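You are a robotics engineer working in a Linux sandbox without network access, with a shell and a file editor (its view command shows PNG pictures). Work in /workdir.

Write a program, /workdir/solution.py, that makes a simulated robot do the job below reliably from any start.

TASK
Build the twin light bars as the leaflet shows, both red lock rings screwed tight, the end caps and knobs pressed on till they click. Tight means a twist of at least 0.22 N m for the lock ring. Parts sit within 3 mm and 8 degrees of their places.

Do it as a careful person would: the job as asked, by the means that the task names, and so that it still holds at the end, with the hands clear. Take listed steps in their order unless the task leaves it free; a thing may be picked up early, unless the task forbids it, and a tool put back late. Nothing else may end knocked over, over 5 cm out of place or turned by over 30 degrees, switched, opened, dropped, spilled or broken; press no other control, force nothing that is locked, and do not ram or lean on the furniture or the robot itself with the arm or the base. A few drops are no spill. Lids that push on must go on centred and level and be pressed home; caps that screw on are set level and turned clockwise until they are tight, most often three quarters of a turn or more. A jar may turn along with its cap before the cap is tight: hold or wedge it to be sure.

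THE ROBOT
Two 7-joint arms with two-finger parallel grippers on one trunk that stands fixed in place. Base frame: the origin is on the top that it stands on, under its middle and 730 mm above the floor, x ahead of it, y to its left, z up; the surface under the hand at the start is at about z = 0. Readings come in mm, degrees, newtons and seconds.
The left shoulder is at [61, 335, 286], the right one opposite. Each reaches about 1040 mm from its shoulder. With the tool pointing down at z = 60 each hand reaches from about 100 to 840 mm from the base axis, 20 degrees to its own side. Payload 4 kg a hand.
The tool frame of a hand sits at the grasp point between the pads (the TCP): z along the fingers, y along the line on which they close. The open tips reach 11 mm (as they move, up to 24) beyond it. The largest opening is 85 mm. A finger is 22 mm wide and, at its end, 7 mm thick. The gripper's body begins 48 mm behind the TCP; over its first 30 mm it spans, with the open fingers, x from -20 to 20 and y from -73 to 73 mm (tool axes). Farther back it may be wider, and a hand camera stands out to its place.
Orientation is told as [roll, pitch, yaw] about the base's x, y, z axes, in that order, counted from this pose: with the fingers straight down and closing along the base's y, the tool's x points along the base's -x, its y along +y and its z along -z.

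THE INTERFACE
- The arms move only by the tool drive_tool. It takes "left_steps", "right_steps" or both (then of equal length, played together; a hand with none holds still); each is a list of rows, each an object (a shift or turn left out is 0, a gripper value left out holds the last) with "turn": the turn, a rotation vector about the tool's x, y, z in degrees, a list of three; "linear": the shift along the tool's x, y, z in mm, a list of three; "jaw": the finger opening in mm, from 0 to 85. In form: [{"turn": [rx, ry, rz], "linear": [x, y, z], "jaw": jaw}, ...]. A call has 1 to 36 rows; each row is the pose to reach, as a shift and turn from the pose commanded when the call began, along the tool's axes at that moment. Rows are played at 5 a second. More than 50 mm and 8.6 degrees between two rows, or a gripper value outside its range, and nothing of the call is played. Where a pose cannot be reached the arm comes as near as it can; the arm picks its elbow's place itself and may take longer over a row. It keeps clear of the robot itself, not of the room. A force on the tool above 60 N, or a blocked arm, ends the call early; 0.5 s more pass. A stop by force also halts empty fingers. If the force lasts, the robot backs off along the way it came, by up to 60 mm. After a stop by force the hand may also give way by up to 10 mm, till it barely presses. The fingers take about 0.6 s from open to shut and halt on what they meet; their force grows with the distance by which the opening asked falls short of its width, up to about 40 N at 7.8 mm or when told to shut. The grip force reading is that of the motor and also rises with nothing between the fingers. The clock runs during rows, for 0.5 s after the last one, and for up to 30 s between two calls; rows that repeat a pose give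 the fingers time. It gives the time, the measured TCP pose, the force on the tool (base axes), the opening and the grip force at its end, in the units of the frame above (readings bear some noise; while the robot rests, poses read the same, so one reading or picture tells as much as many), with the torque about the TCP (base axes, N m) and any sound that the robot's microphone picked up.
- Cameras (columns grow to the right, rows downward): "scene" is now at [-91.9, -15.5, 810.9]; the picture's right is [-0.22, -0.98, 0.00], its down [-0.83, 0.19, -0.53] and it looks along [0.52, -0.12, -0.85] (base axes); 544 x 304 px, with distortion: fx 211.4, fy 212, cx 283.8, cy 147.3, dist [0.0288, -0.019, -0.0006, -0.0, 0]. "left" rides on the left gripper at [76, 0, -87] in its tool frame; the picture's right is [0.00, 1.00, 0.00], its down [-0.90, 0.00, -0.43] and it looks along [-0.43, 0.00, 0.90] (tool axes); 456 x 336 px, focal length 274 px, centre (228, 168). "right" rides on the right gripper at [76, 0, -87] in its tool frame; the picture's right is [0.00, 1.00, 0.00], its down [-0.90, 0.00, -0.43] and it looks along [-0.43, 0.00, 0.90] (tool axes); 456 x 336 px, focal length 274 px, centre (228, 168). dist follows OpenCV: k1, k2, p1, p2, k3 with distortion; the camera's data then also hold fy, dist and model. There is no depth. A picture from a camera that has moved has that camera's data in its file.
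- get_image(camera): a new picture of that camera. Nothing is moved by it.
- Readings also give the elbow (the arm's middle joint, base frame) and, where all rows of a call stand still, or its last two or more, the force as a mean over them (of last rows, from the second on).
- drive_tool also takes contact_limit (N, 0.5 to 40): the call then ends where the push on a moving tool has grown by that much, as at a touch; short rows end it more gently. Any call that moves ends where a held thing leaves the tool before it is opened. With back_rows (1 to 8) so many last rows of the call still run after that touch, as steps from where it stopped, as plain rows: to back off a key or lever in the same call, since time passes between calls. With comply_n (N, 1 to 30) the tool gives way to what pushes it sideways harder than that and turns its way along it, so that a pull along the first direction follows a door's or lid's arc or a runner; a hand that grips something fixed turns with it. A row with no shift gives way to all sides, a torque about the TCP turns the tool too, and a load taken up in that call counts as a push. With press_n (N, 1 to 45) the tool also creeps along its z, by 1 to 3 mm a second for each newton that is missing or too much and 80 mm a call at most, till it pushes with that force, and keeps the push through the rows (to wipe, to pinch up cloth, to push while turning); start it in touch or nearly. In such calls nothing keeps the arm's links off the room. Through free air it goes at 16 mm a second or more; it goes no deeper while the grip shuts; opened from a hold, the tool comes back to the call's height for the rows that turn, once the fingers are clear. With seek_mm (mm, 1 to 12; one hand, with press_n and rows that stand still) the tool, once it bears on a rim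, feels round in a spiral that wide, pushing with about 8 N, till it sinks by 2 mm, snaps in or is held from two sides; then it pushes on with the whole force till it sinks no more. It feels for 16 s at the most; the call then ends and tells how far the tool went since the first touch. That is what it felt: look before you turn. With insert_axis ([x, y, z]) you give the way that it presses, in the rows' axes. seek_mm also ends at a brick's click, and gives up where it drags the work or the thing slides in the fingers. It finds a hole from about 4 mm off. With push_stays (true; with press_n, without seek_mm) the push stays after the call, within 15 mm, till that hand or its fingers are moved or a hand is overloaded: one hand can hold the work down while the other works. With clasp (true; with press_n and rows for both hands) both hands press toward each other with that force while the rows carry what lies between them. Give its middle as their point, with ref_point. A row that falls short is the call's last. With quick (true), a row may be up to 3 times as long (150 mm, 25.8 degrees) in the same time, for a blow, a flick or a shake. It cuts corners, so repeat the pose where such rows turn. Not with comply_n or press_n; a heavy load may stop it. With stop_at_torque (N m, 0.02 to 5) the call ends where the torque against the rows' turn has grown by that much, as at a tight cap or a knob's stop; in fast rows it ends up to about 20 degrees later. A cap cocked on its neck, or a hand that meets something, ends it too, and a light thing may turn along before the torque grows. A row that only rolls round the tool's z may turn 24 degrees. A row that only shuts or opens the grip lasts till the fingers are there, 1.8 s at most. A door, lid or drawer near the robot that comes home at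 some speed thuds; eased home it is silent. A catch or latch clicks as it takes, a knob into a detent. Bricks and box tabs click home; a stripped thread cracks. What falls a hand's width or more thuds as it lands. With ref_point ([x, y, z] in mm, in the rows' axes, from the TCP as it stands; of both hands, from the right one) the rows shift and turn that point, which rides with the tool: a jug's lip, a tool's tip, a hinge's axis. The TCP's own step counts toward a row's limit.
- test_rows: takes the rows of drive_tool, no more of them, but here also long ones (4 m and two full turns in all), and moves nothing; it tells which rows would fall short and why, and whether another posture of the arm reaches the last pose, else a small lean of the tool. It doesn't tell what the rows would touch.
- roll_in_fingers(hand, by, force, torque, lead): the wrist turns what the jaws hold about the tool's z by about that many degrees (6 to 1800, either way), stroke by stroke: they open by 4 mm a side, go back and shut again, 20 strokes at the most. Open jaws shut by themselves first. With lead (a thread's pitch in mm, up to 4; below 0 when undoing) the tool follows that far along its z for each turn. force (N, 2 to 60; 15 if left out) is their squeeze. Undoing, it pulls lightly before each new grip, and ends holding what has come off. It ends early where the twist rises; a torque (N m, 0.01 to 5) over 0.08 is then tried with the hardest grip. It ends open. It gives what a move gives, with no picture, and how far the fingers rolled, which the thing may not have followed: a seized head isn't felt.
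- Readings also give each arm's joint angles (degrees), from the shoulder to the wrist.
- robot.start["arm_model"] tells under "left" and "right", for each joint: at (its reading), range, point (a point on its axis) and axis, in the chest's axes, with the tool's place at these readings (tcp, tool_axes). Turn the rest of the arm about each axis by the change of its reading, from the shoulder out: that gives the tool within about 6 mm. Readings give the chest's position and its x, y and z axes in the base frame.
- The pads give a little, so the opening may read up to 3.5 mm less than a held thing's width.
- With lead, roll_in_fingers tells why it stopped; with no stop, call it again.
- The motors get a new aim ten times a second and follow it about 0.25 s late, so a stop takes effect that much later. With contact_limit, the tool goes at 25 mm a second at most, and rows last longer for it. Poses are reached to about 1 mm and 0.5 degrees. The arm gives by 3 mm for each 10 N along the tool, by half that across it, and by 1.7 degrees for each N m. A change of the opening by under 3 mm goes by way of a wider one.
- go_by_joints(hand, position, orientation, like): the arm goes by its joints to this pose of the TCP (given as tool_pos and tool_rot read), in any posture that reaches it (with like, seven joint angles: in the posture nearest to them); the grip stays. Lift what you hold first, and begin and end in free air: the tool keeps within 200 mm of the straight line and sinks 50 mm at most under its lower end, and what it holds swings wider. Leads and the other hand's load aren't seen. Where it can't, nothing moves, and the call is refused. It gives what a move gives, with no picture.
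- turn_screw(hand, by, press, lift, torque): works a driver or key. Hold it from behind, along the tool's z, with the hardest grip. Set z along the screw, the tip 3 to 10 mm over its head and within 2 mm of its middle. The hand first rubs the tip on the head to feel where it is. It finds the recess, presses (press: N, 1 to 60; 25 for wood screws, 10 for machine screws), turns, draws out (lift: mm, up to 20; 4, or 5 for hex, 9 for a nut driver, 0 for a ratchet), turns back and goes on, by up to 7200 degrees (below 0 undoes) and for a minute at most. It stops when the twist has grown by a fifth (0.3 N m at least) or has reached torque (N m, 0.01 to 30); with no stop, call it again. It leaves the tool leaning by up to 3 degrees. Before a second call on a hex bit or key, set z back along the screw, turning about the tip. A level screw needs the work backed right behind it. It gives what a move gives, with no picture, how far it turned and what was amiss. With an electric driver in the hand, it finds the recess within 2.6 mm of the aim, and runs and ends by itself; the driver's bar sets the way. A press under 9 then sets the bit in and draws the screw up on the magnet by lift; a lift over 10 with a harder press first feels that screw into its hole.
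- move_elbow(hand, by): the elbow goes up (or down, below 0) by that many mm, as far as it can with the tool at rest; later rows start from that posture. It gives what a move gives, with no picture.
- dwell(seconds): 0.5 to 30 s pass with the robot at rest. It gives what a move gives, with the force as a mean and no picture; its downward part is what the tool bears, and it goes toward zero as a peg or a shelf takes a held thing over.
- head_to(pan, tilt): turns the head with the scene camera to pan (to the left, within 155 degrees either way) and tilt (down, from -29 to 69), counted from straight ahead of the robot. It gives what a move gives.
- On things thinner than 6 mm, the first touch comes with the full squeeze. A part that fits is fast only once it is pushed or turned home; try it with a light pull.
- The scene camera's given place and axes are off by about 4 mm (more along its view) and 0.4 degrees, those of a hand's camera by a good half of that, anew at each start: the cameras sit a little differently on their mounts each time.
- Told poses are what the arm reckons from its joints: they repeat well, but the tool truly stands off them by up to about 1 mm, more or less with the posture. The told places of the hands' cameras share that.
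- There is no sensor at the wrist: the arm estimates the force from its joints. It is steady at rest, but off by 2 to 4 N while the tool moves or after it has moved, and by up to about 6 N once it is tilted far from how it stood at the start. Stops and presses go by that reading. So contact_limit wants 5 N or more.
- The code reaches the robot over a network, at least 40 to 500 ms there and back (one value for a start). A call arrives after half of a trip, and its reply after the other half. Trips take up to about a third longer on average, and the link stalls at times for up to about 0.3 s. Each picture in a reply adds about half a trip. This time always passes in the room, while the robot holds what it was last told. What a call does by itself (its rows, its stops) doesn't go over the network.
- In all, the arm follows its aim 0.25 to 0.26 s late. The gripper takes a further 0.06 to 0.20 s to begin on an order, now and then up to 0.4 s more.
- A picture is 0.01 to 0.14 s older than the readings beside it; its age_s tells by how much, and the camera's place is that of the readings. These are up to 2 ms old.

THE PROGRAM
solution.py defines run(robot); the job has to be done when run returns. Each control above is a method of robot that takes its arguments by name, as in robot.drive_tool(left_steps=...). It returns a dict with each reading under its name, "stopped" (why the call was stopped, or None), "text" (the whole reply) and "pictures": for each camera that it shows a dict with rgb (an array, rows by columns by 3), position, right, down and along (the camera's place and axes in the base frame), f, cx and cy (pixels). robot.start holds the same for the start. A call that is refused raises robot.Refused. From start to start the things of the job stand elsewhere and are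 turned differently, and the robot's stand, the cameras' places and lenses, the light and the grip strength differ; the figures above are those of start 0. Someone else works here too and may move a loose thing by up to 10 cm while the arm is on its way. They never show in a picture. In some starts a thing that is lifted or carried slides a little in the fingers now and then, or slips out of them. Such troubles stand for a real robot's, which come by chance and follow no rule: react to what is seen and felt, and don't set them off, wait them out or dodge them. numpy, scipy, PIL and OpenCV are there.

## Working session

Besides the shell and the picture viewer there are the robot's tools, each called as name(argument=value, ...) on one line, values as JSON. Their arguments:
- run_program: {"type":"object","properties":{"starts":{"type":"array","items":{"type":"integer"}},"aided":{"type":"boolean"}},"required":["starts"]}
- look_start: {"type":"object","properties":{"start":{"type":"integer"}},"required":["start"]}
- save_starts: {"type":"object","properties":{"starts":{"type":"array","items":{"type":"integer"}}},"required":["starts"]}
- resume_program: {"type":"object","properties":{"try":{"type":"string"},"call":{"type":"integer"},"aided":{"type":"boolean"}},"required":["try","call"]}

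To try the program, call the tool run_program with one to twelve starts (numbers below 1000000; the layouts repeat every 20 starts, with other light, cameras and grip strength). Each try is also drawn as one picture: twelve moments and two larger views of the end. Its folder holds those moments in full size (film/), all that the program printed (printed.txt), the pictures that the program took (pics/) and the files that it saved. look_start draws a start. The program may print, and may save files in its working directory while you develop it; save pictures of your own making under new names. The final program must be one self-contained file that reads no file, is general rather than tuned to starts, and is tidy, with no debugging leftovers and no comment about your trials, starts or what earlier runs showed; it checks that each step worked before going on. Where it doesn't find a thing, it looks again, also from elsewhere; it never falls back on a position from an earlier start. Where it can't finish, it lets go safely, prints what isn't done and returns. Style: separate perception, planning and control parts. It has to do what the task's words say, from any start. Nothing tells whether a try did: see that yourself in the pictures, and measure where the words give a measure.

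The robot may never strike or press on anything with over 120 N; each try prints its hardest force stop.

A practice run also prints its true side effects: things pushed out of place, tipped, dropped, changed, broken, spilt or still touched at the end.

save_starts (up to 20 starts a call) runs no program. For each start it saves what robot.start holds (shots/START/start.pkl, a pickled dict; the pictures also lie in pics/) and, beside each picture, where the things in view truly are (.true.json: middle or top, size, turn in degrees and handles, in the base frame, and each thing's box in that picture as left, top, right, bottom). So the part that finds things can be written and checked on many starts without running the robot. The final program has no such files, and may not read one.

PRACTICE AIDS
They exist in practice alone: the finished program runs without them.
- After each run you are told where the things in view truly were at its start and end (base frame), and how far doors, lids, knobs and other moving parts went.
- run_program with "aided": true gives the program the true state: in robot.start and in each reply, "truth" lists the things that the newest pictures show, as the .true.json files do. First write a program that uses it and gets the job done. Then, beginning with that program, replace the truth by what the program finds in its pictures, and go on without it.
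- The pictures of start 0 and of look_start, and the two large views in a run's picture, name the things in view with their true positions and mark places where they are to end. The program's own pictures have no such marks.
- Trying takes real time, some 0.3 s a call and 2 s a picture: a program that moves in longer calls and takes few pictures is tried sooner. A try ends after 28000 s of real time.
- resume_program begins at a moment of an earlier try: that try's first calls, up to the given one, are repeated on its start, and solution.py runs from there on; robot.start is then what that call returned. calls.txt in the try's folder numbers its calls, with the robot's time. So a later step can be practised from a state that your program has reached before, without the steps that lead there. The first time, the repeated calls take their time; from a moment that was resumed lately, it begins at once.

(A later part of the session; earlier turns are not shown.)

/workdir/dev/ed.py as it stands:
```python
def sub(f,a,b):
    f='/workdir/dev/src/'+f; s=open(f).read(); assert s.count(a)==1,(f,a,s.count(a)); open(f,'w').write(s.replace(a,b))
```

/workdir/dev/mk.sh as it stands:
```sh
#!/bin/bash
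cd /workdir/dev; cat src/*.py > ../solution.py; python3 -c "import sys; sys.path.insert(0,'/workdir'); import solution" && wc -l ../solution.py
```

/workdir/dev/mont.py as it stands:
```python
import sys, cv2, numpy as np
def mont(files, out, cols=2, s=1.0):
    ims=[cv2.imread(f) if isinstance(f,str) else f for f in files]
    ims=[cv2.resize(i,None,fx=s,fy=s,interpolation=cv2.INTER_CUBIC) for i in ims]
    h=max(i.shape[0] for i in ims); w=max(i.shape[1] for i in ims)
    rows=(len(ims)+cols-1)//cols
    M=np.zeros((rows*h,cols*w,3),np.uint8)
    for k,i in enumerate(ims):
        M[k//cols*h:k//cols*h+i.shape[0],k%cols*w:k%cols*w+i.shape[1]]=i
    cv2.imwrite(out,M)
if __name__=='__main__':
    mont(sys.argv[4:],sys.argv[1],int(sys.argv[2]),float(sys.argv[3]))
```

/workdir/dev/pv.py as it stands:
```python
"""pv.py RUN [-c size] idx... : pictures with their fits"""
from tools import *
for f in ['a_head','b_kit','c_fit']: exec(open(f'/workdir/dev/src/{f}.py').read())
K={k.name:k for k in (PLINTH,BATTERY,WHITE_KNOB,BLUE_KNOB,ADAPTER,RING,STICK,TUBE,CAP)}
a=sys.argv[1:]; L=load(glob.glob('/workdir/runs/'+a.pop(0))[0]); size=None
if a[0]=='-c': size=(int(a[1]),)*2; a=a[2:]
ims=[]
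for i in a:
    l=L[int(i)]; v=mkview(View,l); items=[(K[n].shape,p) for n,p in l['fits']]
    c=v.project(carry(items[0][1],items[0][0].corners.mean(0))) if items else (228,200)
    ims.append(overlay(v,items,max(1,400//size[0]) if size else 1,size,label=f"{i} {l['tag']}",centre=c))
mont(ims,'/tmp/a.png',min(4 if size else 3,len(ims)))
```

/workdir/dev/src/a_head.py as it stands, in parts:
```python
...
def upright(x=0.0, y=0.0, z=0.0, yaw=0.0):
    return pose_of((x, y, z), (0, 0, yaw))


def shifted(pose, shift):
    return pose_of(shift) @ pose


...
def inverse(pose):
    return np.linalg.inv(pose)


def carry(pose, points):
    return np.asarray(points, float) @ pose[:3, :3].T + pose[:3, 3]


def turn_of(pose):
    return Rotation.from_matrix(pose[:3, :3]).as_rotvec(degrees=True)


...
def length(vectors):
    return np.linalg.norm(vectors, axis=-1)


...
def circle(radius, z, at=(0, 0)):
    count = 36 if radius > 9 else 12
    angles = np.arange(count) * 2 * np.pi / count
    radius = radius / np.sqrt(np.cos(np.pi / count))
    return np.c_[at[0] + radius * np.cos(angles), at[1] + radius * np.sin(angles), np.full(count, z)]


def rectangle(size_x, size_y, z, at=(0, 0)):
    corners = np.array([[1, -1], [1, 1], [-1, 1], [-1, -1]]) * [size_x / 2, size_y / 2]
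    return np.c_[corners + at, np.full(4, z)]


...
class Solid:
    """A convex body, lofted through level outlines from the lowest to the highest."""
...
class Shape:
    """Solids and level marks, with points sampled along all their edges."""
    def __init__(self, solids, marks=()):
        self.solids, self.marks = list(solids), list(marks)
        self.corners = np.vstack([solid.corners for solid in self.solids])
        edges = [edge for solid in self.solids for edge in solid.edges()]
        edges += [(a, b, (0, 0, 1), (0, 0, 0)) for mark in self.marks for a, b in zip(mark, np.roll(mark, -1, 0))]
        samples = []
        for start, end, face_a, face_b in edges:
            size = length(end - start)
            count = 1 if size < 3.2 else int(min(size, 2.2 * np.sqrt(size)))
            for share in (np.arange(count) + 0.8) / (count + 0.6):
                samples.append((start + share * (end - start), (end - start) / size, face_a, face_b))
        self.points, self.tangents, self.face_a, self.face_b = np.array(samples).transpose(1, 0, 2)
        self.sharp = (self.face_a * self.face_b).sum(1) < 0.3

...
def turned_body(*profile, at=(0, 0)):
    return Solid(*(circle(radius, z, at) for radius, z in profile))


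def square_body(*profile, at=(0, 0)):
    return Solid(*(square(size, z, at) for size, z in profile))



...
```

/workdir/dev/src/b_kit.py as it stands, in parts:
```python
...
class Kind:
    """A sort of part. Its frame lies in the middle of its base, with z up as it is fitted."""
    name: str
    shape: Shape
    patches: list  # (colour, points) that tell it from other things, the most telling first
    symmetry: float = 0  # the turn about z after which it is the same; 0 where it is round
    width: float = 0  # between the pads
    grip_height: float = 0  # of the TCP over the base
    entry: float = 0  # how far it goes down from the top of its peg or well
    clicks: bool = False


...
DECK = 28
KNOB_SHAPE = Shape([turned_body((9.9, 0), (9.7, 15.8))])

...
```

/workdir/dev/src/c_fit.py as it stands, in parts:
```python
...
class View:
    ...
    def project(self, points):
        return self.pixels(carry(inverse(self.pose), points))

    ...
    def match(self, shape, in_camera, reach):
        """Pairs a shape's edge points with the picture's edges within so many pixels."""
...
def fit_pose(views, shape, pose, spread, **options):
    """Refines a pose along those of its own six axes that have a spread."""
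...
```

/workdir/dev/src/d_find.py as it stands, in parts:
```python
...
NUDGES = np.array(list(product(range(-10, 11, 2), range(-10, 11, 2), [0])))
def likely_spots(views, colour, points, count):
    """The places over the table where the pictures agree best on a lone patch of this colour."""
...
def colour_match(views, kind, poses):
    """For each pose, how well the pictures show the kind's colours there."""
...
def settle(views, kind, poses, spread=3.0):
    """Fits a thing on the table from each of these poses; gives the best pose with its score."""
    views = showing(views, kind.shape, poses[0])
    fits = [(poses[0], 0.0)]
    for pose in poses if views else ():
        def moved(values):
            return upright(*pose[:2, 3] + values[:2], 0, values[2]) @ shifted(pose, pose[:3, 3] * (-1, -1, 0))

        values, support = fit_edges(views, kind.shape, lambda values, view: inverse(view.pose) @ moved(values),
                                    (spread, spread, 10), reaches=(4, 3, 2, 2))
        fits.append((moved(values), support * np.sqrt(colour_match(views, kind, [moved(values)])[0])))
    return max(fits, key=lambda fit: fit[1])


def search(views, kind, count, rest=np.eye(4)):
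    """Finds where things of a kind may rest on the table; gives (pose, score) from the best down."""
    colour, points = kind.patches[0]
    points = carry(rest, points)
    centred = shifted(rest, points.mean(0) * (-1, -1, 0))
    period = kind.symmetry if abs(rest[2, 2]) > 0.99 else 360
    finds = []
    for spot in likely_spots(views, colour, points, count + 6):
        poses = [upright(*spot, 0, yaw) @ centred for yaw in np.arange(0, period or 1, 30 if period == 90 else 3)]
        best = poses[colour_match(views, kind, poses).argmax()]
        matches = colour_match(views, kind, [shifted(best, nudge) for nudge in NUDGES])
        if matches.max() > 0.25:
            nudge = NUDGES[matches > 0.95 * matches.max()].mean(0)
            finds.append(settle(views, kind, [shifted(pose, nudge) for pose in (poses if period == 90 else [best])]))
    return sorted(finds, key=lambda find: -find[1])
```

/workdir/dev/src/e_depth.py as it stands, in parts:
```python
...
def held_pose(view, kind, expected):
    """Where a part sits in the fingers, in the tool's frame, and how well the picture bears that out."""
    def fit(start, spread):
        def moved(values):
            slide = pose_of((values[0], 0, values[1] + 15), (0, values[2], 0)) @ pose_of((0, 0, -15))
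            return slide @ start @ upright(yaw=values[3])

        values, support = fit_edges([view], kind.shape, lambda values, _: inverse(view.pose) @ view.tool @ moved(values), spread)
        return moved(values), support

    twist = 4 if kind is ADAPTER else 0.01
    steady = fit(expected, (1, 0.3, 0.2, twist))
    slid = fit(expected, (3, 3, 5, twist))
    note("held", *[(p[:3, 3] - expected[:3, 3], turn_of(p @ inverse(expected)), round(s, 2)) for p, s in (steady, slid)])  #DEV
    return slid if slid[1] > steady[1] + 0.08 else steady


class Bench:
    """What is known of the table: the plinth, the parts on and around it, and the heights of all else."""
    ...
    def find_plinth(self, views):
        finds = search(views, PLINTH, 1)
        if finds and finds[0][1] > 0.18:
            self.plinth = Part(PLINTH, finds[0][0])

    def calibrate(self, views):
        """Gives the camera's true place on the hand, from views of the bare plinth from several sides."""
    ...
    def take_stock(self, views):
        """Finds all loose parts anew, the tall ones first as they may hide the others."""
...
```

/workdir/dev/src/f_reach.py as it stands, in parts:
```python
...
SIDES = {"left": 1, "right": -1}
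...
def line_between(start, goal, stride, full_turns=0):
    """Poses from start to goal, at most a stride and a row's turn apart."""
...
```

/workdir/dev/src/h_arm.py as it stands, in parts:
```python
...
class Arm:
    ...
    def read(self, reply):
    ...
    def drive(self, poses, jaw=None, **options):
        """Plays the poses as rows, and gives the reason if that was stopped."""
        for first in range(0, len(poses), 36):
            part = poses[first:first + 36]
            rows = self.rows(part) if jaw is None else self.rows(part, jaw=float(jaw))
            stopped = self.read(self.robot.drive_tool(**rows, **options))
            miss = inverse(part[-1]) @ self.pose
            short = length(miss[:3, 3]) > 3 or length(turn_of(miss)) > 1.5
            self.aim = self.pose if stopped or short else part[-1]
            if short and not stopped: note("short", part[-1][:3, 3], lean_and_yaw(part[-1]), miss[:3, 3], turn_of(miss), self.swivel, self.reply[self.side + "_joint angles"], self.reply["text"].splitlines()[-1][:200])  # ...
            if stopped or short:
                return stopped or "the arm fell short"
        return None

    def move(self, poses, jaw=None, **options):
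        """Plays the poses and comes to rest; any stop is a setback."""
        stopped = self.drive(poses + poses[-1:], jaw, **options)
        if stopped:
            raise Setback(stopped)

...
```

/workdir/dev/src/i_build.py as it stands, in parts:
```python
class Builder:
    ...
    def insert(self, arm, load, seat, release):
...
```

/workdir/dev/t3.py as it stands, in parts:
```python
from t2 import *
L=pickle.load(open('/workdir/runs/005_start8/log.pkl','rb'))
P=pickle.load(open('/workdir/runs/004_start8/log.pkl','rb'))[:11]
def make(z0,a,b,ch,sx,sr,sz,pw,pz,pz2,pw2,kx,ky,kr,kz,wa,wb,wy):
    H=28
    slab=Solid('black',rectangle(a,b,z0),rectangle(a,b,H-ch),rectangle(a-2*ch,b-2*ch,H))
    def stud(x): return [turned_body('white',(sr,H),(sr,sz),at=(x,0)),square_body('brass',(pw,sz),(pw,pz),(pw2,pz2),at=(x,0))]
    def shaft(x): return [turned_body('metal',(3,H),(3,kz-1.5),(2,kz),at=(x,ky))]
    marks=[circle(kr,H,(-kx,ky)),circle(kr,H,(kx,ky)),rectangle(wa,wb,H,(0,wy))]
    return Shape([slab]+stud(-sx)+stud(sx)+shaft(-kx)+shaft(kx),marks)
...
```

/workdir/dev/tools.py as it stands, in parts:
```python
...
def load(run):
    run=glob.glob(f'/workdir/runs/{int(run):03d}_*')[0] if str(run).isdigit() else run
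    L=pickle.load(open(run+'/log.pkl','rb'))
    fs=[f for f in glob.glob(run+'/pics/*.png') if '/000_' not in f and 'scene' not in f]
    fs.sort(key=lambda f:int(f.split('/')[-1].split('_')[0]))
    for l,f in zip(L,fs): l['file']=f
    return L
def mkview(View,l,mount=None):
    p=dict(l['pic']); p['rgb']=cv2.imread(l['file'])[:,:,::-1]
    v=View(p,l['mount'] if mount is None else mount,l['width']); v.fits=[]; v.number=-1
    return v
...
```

```bash
cd /workdir/runs; grep -h "unwind\|short" 015_start3/notes.txt;  grep -hv "found\|^left_\|label" 015_start9/notes.txt | cut -c1-290; cd ../dev; python3 pv.py 015_start3 0 3 6 9 12 15 18 21 24 27 30 33
```

```text
    -1 unwind [-83.3  21.1 -83.3  88.1  20.9  89.4  60.3] 31.4 [ 0.1  0.3 -0.3]
    -1 unwind [-83.3  21.  -83.5  88.2  21.   89.3  60.2] 31.3 [ 0.   0.  -0.3]
    -1 unwind [-83.2  21.1 -83.2  88.1  20.9  89.4  60.2] 31.4 [ 0.   0.4 -0.5]
    -1 unwind [-83.1  21.2 -83.2  88.   20.9  89.6  60.3] 31.4 [ 0.  -0.3  0. ]
    39 mount [-0.4  1.  -0.6 -0.   0.1  0.1 -0.3  0.7  0. ] 0.8391336957440063
    39 unwind [-83.3  21.  -83.2  88.2  20.9  89.3  60.3] 31.2 [ 0.3 -0.3 -0.7]
    43 mount [ 1.2  0.9 -0.5  0.  -0.  -0.   0.2 -0.4 -0.1] 0.7981083618099938
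    43 STEP battery pack 143.9 127.4
    44 locate battery pack [ 292.5 -176.4    0. ] [0.5 0.1 0. ] 46.0 0.85
    44 plan right 7.6 [ 292.5 -176.4    0. ] [-14.4  13.9   0. ] -134.01526037752492 [20. -0.  0.] 89.85867866221275
    45 locate battery pack [ 292.8 -176.5    0. ] [ 0.2 -0.   0. ] 45.7 0.96
    46 locate battery pack [ 293.1 -176.2    0. ] [0.3 0.3 0. ] 45.7 0.96
    46 grip [ 0.3  0.4 -0.7] 36.1 20.1 [ 16.8  41.9 -28.9 116.8  26.9  49.6 -18.5]
    47 held [ 0.1  0.  -0. ] [ 0. -0.  0.] 0.88 [-0.   0.   0.1] [ 0.  -0.3  0. ] 0.88
    47 plinth [0.7 0.1] -90.18 0.88
    48 held [-0.   0.  -0.1] [ 0. -0.  0.] 0.94 [-0.2  0.   0.1] [ 0.  -0.4  0. ] 0.95
    48 over [ 0.3 -0.2]
    48 reply stopped in row 18 (right hand): the force on the tool changed by as much as [] [-0.2 -1.7  3.2]
    48 push True 0.1 [-0.2 -1.7  3.2] []
    49 seated [-0.1  0.1  0.3] 0.71
    49 STEP white knob 159.8 187.7
    49 plan left 2.6 [370.1 227.8   0. ] [ 0. -0.  0.] 161.20733306598913 [ 0. -0.  0.] 179.82256869554845
    49 unwind [-83.3  21.2 -83.5  88.1  20.9  89.5  59.9] 31.5 [-0.2  0.2  0.1]
    50 locate white knob [370.8 227.9   0. ] [0.7 0.1 0. ] 4.6 0.58
    51 locate white knob [370.3 228.1   0. ] [-0.6  0.2  0. ] 6.4 0.33
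    51 grip [-0.3  0.3  0.2] 19.9 17.2 [ -2.   37.2 -26.9 128.2  42.6  23.4 -44.5]
    52 held [-0.5  0.  -0. ] [ 0. -0. -0.] 0.61 [-0.7  0.  -0.2] [-0.  -2.5  0. ] 0.69
    52 plinth [-0.5 -0.1] -90.13 0.79
    53 held [0.2 0.  0.1] [ 0.  0. -0.] 0.64 [-0.3  0.   1.8] [-0.  7. -0.] 0.78
    53 over [-4.1  0.1]
    53 reply stopped in row 13 (left hand): the force on the tool changed by as much as  ['snap'] [-1.2  1.8 -0.5]
    53 push True -0.8 [-1.2  1.8 -0.5] ['snap']
    54 seated [0.  0.1 0.9] 0.66
    54 STEP blue knob 219.1 197.5
    54 plan left 1.3 [183.   73.3   0. ] [ 0. -0.  0.] 90.32038680972488 [ 0. -0.  0.] 169.873070537051
    55 locate blue knob [183.   73.2   0. ] [ 0.  -0.1  0. ] -4.6 0.75
    56 locate blue knob [183.2  72.5   0. ] [ 0.2 -0.8  0. ] -4.1 0.63
    56 grip [ 0.6 -0.1  0.2] 19.9 27.5 [ 33.3  40.4 -42.6 135.1  64.9  29.  -35.9]
    57 held [-0.7  0.   0.1] [ 0. -0. -0.] 0.52 [-1.7  0.   2. ] [-0.   3.5 -0. ] 0.92
    57 plinth [-0.2  0. ] -90.14 0.71
    58 held [0. 0. 0.] [-0.  0. -0.] 0.89 [0.  0.  0.1] [-0.   0.2 -0. ] 0.89
    58 over [0.4 0.1]
    58 reply stopped in row 14 (left hand): the force on the tool changed by as much as  ['snap'] [-4.9  0.7  1. ]
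    58 push True -1.4 [-4.9  0.7  1. ] ['snap']
    59 seated [ 0.  -0.1  0.8] 0.71
    59 STEP foot adapter 241.8 197.5
    59 plan right 1.7 [236.3 210.6   0. ] [ 0. -0.  0.] -74.54266210665813 [ 0. -0.  0.] -105.1390167311718
    60 locate foot adapter [237.3 210.2   0. ] [ 0.9 -0.4  0. ] 34.0 0.58
    61 locate foot adapter [237.3 210.    0. ] [ 0.1 -0.2  0. ] 36.0 0.66
    61 grip [-0.7  0.4  0.2] 20.7 43.9 [ 48.   62.8 -49.4  78.   50.   61.7   3.8]
    62 held [0. 0. 0.] [-0.  0. -0.] 0.69 [-0.4  0.   1. ] [-0.   1.1 -0.5] 0.7
    62 plinth [ 0.7 -0. ] -90.07 0.78
    63 held [-0.  0.  0.] [-0.   0.  -0.1] 0.7 [-0.3  0.   0.9] [-0.   1.1 -0.4] 0.71
    63 over [-0.1  0.2]
    63 reply stopped in row 13 (right hand): the force on the tool changed by as much as [] [-0.8 -0.7  2.1]
    63 push True 0.2 [-0.8 -0.7  2.1] []
    64 seated [ 0.1 -0.2 -0.1] 0.76
    64 STEP foot adapter 247.8 272.7
    64 plan left 1.9 [ 130.9 -120.4    0. ] [ 0. -0.  0.] 99.14833283420636 [ 0. -0.  0.] 89.93119152972103
    65 locate foot adapter [ 131.6 -120.7    0. ] [ 0.7 -0.3  0. ] 5.1 0.58
    66 locate foot adapter [ 131.6 -121.     0. ] [-0.1 -0.2  0. ] 7.6 0.58
    66 grip [0.4 0.1 0.1] 20.7 30.7 [ 55.7  49.8 -40.  103.2  44.9  44.2 -34.6]
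    67 held [-0.2  0.   0. ] [ 0.  -0.  -1.9] 0.76 [-0.5  0.   0.7] [-0.   0.6 -2.3] 0.78
    67 plinth [-0.1  0.4] -90.13 0.71
    68 held [-0.   0.   0.1] [ 0.   0.  -0.5] 0.79 [-0.3  0.   0.8] [-0.   0.7 -0.8] 0.79
    68 over [ 0.  -0.1]
    68 reply stopped in row 12 (left hand): the force on the tool changed by as much as  [] [ 0.   2.1 -0.2]
    68 push True -0.2 [ 0.   2.1 -0.2] []
    69 seated [-0.2 -0.1 -1.2] 0.67
    69 STEP lock ring 304.5 279.7
    69 plan right 1.8 [294.6 248.7   0. ] [ 0. -0.  0.] -108.29864049055965 [ 0. -0.  0.] -120.13168877182395
    69 short [294.6 248.7  75. ] [ 0. -0.  0.] -108.29864049055965 [-1.4 -0.4  3.3] [-0.  -0.5 -0.1] 38.8 [50.9, 62.3, -42.6, 60.8, 39.5, 70.4, -18.0] head pan, tilt: [2.3, 64.0]
    69 SETBACK the arm fell short
```

View /tmp/a.png

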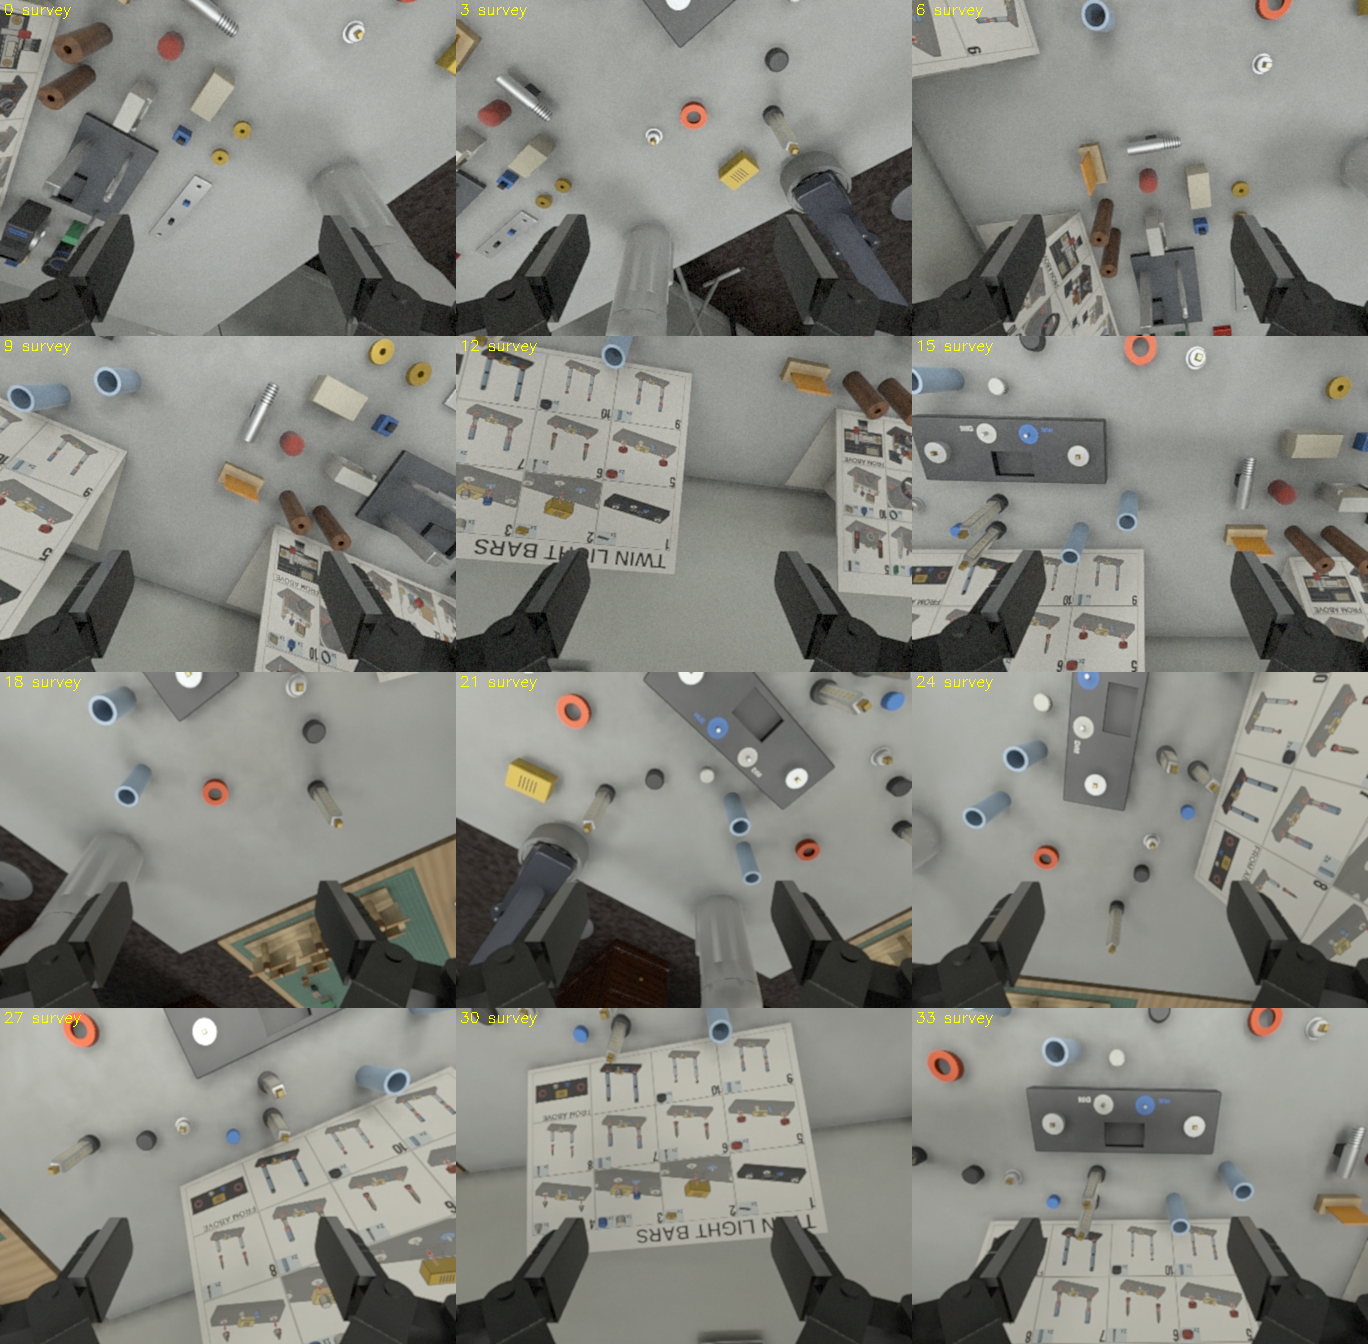

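```bash
cd /workdir/dev; python3 pv.py 015_start9 -c 100 52 53 55 56 57 58 59 60 61 62 66 67
```

```text
(no output)
```

View /tmp/a.png

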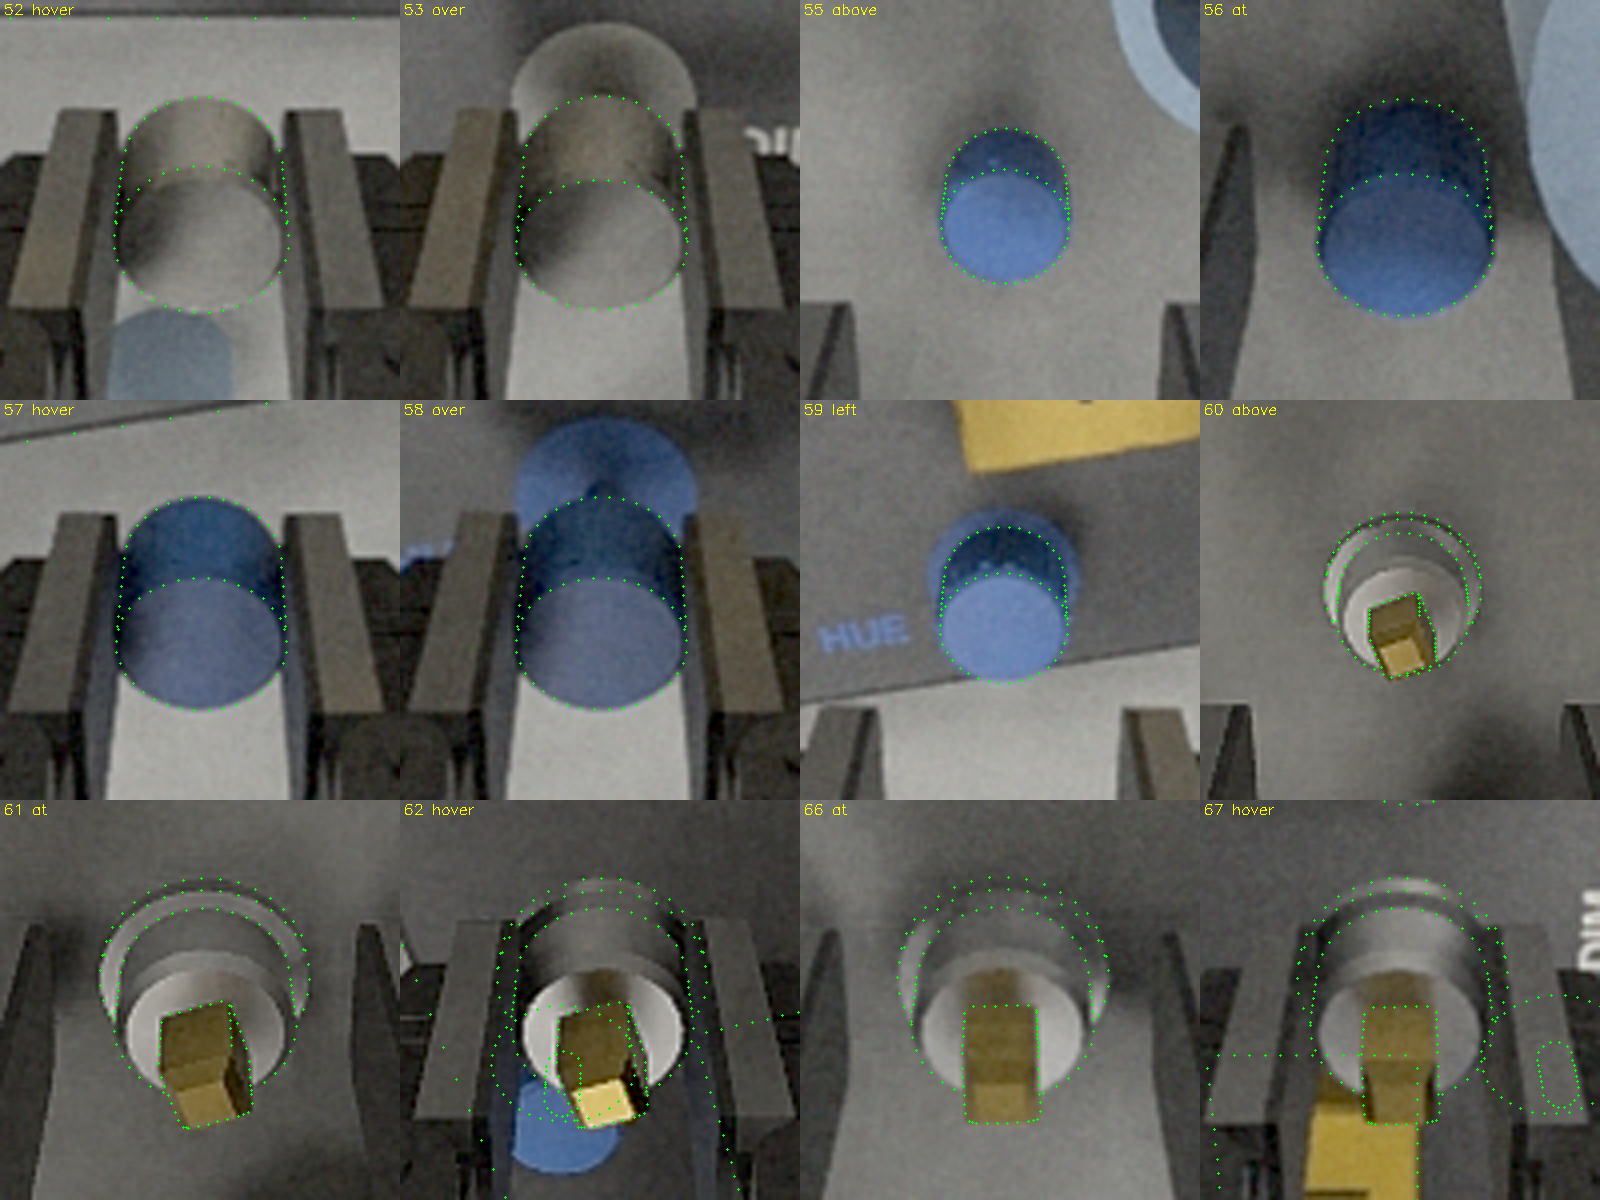

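```bash
cd /workdir/dev; python3 - <<'E'
from ed import sub
sub('a_head.py',"self.sharp = (self.face_a * self.face_b).sum(1) < 0.3","self.sharp = ((self.face_a * self.face_b).sum(1) < 0.3) | (self.face_b[:, 2] > 0.99)")
sub('b_kit.py',"turned_body((9.9, 0), (9.7, 15.8))","turned_body((10, 0), (10, 15), (9, 16))")
E
cat > dims.py <<'E'
from tools import *
for f in ['a_head','b_kit','c_fit']: exec(open(f'/workdir/dev/src/{f}.py').read())
from scipy.optimize import least_squares
from scipy.spatial import cKDTree
LL=[l for r in sys.argv[1:] for l in load(r)]
def dims(names,make,x0):
    obs=[(mkview(View,l),p) for l in LL if l['tag'] in('above','at') for n,p in l['fits'][:1] if n in names and p[2,2]>.99]
    if not obs: return
    x=np.array(x0,float); obs=obs[:24]
    for reach in (3,2,1.5,1.5):
        sh=make(*x); obs=[(w,fit_pose([w],sh,p,(1,1,0,0,0,2))[0]) for w,p in obs]
        pairs=[w.match(sh,inverse(w.pose)@p,reach) for w,p in obs]
        T=cKDTree(sh.points); idx=[T.query(p[0])[1] for p in pairs]; J=[]
        for k in range(len(x)):
            a=make(*(x+1e-4*np.eye(len(x))[k])).points
            J.append((a-sh.points)/1e-4 if a.shape==sh.points.shape else (sh.points-make(*(x-1e-4*np.eye(len(x))[k])).points)/1e-4)
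        J=np.array(J); n=len(x)
        def res(d):
            pts=sh.points+np.tensordot(d[:n],J,1)
            return np.concatenate([((w.project(carry(po,pts[i])+[*e,0])-p[1])*p[2]).sum(1)*np.sqrt(p[3]) for (w,po),p,i,e in zip(obs,pairs,idx,d[n:].reshape(-1,2))]+[d*.3])
        r=least_squares(res,np.zeros(n+2*len(obs)),loss='soft_l1',f_scale=.3); x=x+r.x[:n]
    print(names,len(obs),np.array(x0),'->',x)
dims(['blue knob','white knob'],lambda r,r1,z,r2,h:Shape([turned_body((r,0),(r1,z),(r2+.2,h))]),[10,10,15,9,16])
dims(['foot adapter'],lambda a,b,c,d,e,f,g,h,i,j:Shape([turned_body((a,0),(a,b)),turned_body((c,b),(c,d),(e,f)),square_body((g,f),(g,h),(i,j))]),[12.9,3.1,10.5,12.6,9.4,14,8,23.6,4.8,26])
dims(['battery pack'],lambda a,b,c,d,e,h:Shape([Solid(rectangle(a-2*c,b-2*c,0),rectangle(a,b,2.8),rectangle(a,b,d),rectangle(a-2*e,b-2*e,h))]),[56,36,2.5,28.7,1.3,30])
dims(['lock ring'],lambda a,b,h:Shape([turned_body((a,0),(a,h))],[circle(b,h)]),[18.8,10.8,16])
dims(['diffuser tube'],lambda a,b,h:Shape([turned_body((a,0),(a,h))],[circle(b,h)]),[14,11,78.5])
dims(['end cap'],lambda a,z,b,h:Shape([turned_body((a,0),(a,z),(b,h))]),[14,16,11,19])
dims(['light stick'],lambda a,b,c,d,e,f,g,h,i,j:Shape([turned_body((a,0),(a,b)),square_body((c,b),(c,d),(e,f)),square_body((g,f),(g,h),(i,j))]),[14,16,15.2,91.6,11.2,95.8,8,105.5,4.6,108])
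E
sed -i 's/count = 36 if radius > 9 else 12/count = 36 if radius > 8 else 12/' src/a_head.py; python3 dims.py ../runs/012_start9 ../runs/015_start9 ../runs/014_start3
```

```text
['blue knob', 'white knob'] 10 [10 10 15  9 16] -> [ 9.71  9.68 14.77  9.67 15.2 ]
['foot adapter'] 4 [12.9  3.1 10.5 12.6  9.4 14.   8.  23.6  4.8 26. ] -> [13.07 -0.02 10.66  5.49  9.27 11.28  8.11 20.94  5.31 23.52]
['battery pack'] 6 [56.  36.   2.5 28.7  1.3 30. ] -> [54.26 35.93  2.5  29.01  0.3  30.58]
```

```bash
cd /workdir/dev; cat > /tmp/v6.py <<'E'
import sys; sys.path.insert(0,'/workdir/dev')
from tools import *
L=load('/workdir/runs/015_start9'); P=pickle.load(open('/workdir/runs/005_start8/log.pkl','rb'))
src=[(str(i),cv2.imread(L[i]['file'])) for i in (51,52,56,57,58)]+[(l['tag'],l['pic']['rgb'][:,:,::-1]) for l in P if 'knob' in l['tag'] and l['tag'].split()[-1] in('at','gripped','held')][:3]
ims=[]
for t,im in src:
    c=cv2.resize((255*(im[175:260,190:266]/255.)**.55).astype('u1'),None,fx=5,fy=5,interpolation=cv2.INTER_CUBIC); cv2.putText(c,t,(3,14),0,.5,(0,255,255)); c[::50,::4]=(0,255,0); ims.append(c)
mont(ims,'/tmp/a.png',4)
E
python3 /tmp/v6.py
```

```text
(no output)
```

View /tmp/a.png

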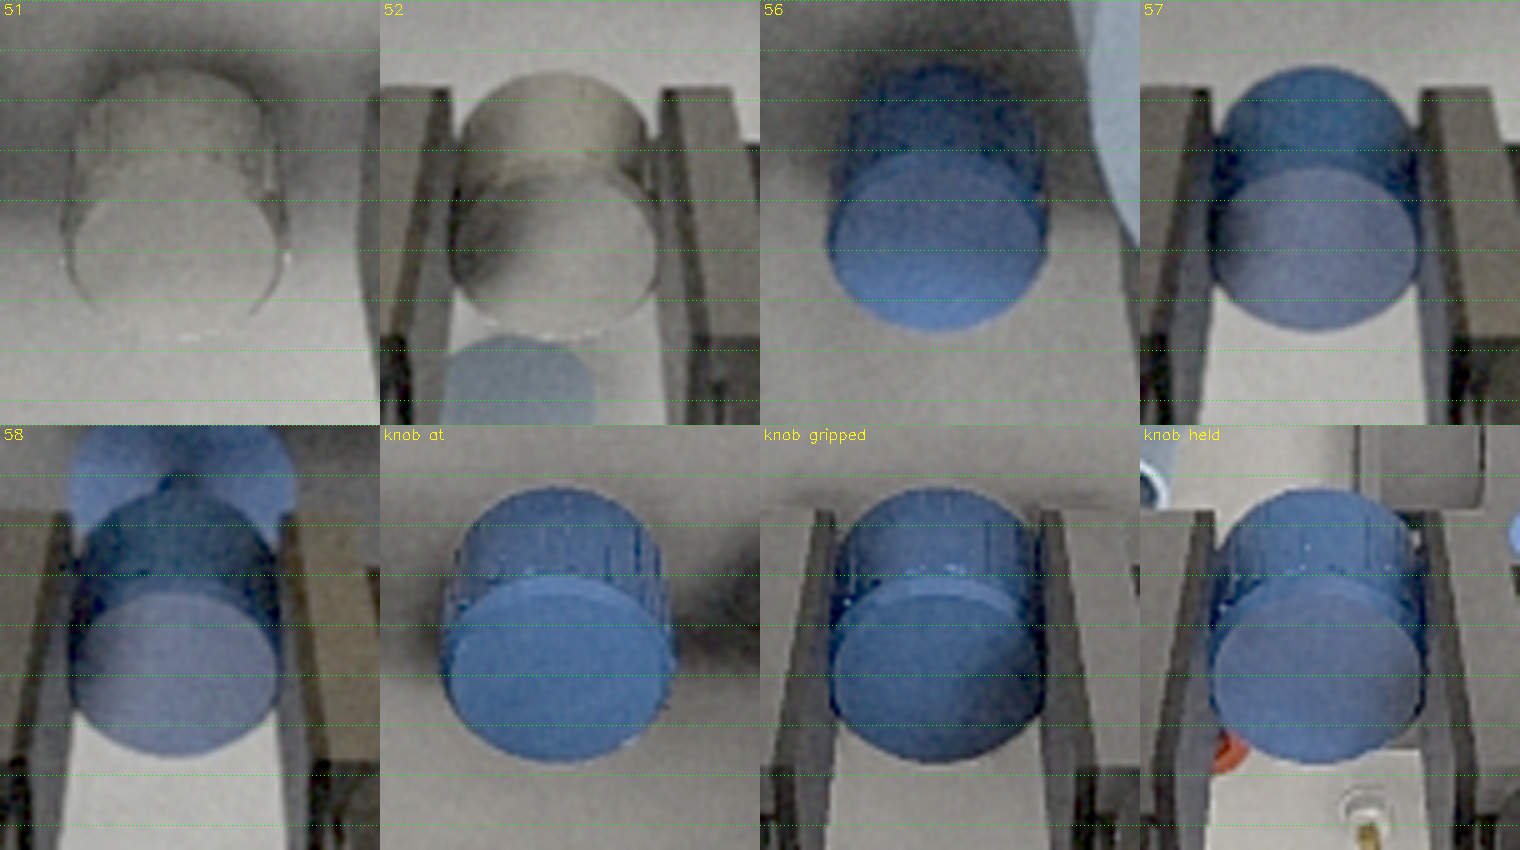

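```bash
cd /workdir/dev; python3 - <<'E'
from ed import sub
sub('a_head.py',"self.sharp = ((self.face_a * self.face_b).sum(1) < 0.3) | (self.face_b[:, 2] > 0.99)","self.sharp = (self.face_a * self.face_b).sum(1) < 0.3")
sub('b_kit.py',"turned_body((10, 0), (10, 15), (9, 16))","turned_body((9.9, 0), (9.9, 14.8), (8.8, 16))")
sub('e_depth.py',"steady[1] + 0.08","steady[1] + 0.2")
s=open('src/d_find.py').read()
a=s.index("    period = kind.symmetry if")
s=s[:a]+'''    period = kind.symmetry if abs(rest[2, 2]) > 0.99 else 360
    finds = []
    for spot in likely_spots(views, colour, points, count + 6):
        poses = np.array([upright(*spot, 0, yaw) @ centred for yaw in range(0, period or 1, 3)])
        best = poses[colour_match(views, kind, poses).argmax()]
        matches = colour_match(views, kind, [shifted(best, nudge) for nudge in NUDGES])
        if matches.max() > 0.25:
            poses = shifted(poses, NUDGES[matches > 0.95 * matches.max()].mean(0))
            matches = colour_match(views, kind, poses)
            starts = np.roll(np.arange(len(poses)), -matches.argmax())[::8]
            finds.append(settle(views, kind, poses[starts[matches[starts] >= 0.7 * matches.max()]]))
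    return sorted(finds, key=lambda find: -find[1])
'''
s=s.replace("reaches=(4, 3, 2, 2))","reaches=(5, 3, 2, 2))")
open('src/d_find.py','w').write(s)
sub('b_kit.py',"symmetry: float = 0","symmetry: int = 0")
sub('h_arm.py','''        stopped = self.drive(poses + poses[-1:], jaw, **options)''','''        easing = line_between(([self.aim] + poses)[-2], poses[-1], 7)
        stopped = self.drive(poses[:-1] + easing + poses[-1:], jaw, **options)''')
sub('h_arm.py','''            stopped = self.read(self.robot.drive_tool(**rows, **options))
''','''            reply = self.robot.drive_tool(**rows, **options)
            stopped = self.read(reply)
''')
sub('h_arm.py',"short = length(miss[:3, 3]) > 3 or length(turn_of(miss)) > 1.5","short = length(miss[:3, 3]) > 8 or length(turn_of(miss)) > 3")
sub('h_arm.py','''self.reply["text"].splitlines()[-1][:200])  #DEV''','''[x for x in reply["text"].splitlines() if not x.startswith(("left_", "right_", "chest", "head", "clock"))])  #DEV
            if not stopped and length(miss[:3, 3]) > 2: note("miss", miss[:3, 3])  #DEV''')
E
./mk.sh; cat > t8.py <<'E'
from tools import *
import time
for f in ['a_head','b_kit','c_fit','d_find','e_depth','f_reach','g_plan']: exec(open(f'/workdir/dev/src/{f}.py').read())
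def note(*a):
    if a[0]=='found': print(a[1].split()[-1][:2],a[3],end=' ')
for s in sys.argv[1:]:
    L=load(s)[:44]; b=Bench(); t0=time.time()
    V=[mkview(View,l) for l in L if l['tag'] in('survey','stereo')]; b.find_plinth(V[::3])
    m={side:b.calibrate([mkview(View,l) for l in L if l['tag']=='calib' and l['side']==side]) for side in SIDES}
    V=[mkview(View,l,m[l['side']]) for l in L if l['tag'] in('survey','stereo')]
    b.take_stock(V[::3]); print(s[-12:],len(b.loose),round(time.time()-t0,1))
E
python3 t8.py ../runs/015* ../runs/011*
```

```text
1240 ../solution.py
st 0.59 st 0.55 st 0.47 st 0.44 tu 0.66 tu 0.65 tu 0.61 tu 0.58 pa 0.67 ri 0.69 ri 0.65 ad 0.62 ad 0.45 ca 0.75 ca 0.75 kn 0.79 kn 0.71 s/015_start3 17 5.1
st 0.62 st 0.6 st 0.58 st 0.55 tu 0.8 tu 0.78 tu 0.74 tu 0.66 pa 0.76 ri 0.9 ri 0.75 ad 0.67 ad 0.63 ca 0.86 ca 0.84 kn 0.91 kn 0.73 s/015_start9 17 5.1
st 0.65 st 0.6 st 0.55 st 0.52 tu 0.84 tu 0.78 tu 0.76 tu 0.7 pa 0.8 ri 0.83 ri 0.66 ad 0.54 ad 0.54 ca 0.89 ca 0.88 kn 0.84 kn 0.76 s/011_start1 17 4.2
st 0.58 st 0.55 st 0.54 st 0.52 tu 0.69 tu 0.68 tu 0.63 tu 0.59 pa 0.61 ri 0.65 ri 0.64 ad 0.58 ad 0.57 ca 0.79 ca 0.73 kn 0.83 kn 0.61 /011_start11 17 3.8
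st 0.6 st 0.52 st 0.52 st 0.51 tu 0.74 tu 0.74 tu 0.72 tu 0.68 pa 0.7 ri 0.77 ri 0.72 ad 0.66 ad 0.63 ca 0.85 ca 0.83 kn 0.87 kn 0.72 /011_start13 17 3.9
st 0.64 st 0.59 st 0.58 st 0.53 tu 0.79 tu 0.76 tu 0.67 tu 0.66 pa 0.81 ri 0.73 ri 0.71 ad 0.66 ad 0.44 ca 0.82 ca 0.78 kn 0.85 kn 0.72 s/011_start5 17 4.0
```

run_program(starts=[3,9], aided=true)

```text
start 3: the program ran to its end; ended at 939 s after 428 calls; force stops 0; side effects: none; picture: runs/016_start3/film.png
truly, at the start (base frame, mm): light bar plinth middle [348.0, -97.0, 24.0], turned -91.0 degrees; foot adapter middle [231.0, 152.0, 13.0], turned 164.0 degrees; light stick middle [484.0, -156.0, 54.0], turned -31.0 degrees; diffuser tube middle [429.0, 64.0, 39.0], turned -8.0 degrees; light stick middle [144.0, -9.0, 54.0], turned -48.0 degrees; diffuser tube middle [486.0, -18.0, 39.0], turned -176.0 degrees; foot adapter middle [441.0, -278.0, 13.0], turned 61.0 degrees; light stick middle [435.0, -143.0, 54.0], turned -1.0 degrees; diffuser tube middle [257.0, -167.0, 39.0], turned 71.0 degrees; light stick middle [403.0, -419.0, 54.0], turned 60.0 degrees; diffuser tube middle [204.0, -249.0, 39.0], turned -165.0 degrees; battery pack middle [99.0, 84.0, 15.0], turned 99.0 degrees; lock ring middle [220.0, 81.0, 8.0], turned -133.0 degrees; end cap middle [211.0, -52.0, 10.0], turned 112.0 degrees; blue knob middle [484.0, -218.0, 8.0], turned -174.0 degrees; lock ring middle [275.0, -333.0, 8.0], turned -40.0 degrees
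truly, at the end (base frame, mm): light bar plinth middle [348.0, -97.0, 24.0], turned -91.0 degrees; diffuser tube middle [349.0, -2.0, 109.0], turned -22.0 degrees; light stick middle [349.0, -2.0, 204.0], turned -90.0 degrees; diffuser tube middle [348.0, -2.0, 205.0], turned -164.0 degrees; diffuser tube middle [345.0, -191.0, 109.0], turned 81.0 degrees; light stick middle [346.0, -191.0, 204.0], turned 89.0 degrees; diffuser tube middle [346.0, -191.0, 205.0], turned -149.0 degrees; lock ring middle [350.0, -2.0, 39.0], turned -142.0 degrees; end cap middle [211.0, -52.0, 10.0], turned 112.0 degrees; blue knob middle [323.0, -68.0, 37.0], turned 42.0 degrees; lock ring middle [346.0, -192.0, 39.0], turned -31.0 degrees; end cap middle [434.0, -338.0, 10.0], turned -55.0 degrees; microphone middle [392.0, 235.0, 18.0], turned -90.0 degrees; power bank middle [335.0, 315.0, 20.0], turned -90.0 degrees; thumb nut middle [265.0, 340.0, 7.0], turned -90.0 degrees; windscreen middle [410.0, 295.0, 20.0], turned -90.0 degrees
SETBACK the end cap is not seen clearly

start 9: the program ran to its end; ended at 594 s after 260 calls; force stops 0; side effects: none; picture: runs/016_start9/film.png
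truly, at the start (base frame, mm): light bar plinth middle [295.0, 40.0, 24.0], turned -90.0 degrees; foot adapter middle [237.0, 210.0, 13.0], turned 37.0 degrees; light stick middle [423.0, 91.0, 54.0], turned -27.0 degrees; diffuser tube middle [160.0, 20.0, 39.0], turned 154.0 degrees; light stick middle [201.0, 157.0, 54.0], turned -57.0 degrees; diffuser tube middle [225.0, 335.0, 39.0], turned 58.0 degrees; foot adapter middle [131.0, -121.0, 13.0], turned -174.0 degrees; light stick middle [416.0, 10.0, 54.0], turned -17.0 degrees; diffuser tube middle [378.0, -231.0, 39.0], turned 40.0 degrees; light stick middle [372.0, 61.0, 54.0], turned 178.0 degrees; diffuser tube middle [432.0, -291.0, 39.0], turned -32.0 degrees; battery pack middle [292.0, -177.0, 15.0], turned 46.0 degrees; lock ring middle [295.0, 249.0, 8.0], turned -91.0 degrees; end cap middle [409.0, 158.0, 10.0], turned -79.0 degrees; blue knob middle [183.0, 73.0, 8.0], turned 81.0 degrees; lock ring middle [179.0, -295.0, 8.0], turned 7.0 degrees
truly, at the end (base frame, mm): light bar plinth middle [295.0, 40.0, 24.0], turned -90.0 degrees; foot adapter middle [295.0, 135.0, 53.0], turned 2.0 degrees; light stick middle [423.0, 91.0, 54.0], turned -27.0 degrees; diffuser tube middle [160.0, 20.0, 39.0], turned 154.0 degrees; light stick middle [201.0, 157.0, 54.0], turned -57.0 degrees; diffuser tube middle [225.0, 335.0, 39.0], turned 58.0 degrees; foot adapter middle [295.0, -55.0, 53.0], turned 178.0 degrees; light stick middle [416.0, 10.0, 54.0], turned -17.0 degrees; diffuser tube middle [378.0, -231.0, 39.0], turned 40.0 degrees; light stick middle [362.0, -19.0, 11.0], turned 0.0 degrees; diffuser tube middle [432.0, -291.0, 39.0], turned -32.0 degrees; battery pack middle [312.0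, 40.0, 27.0], turned -90.0 degrees; lock ring middle [295.0, 135.0, 39.0], turned -112.0 degrees; end cap middle [409.0, 158.0, 10.0], turned -79.0 degrees; blue knob middle [270.0, 68.0, 37.0], turned 148.0 degrees; lock ring middle [295.0, -55.0, 39.0], turned -36.0 degrees
SETBACK stopped in row 8 (left hand): the held thing left the tool; the commanded pose is now the measured one
```

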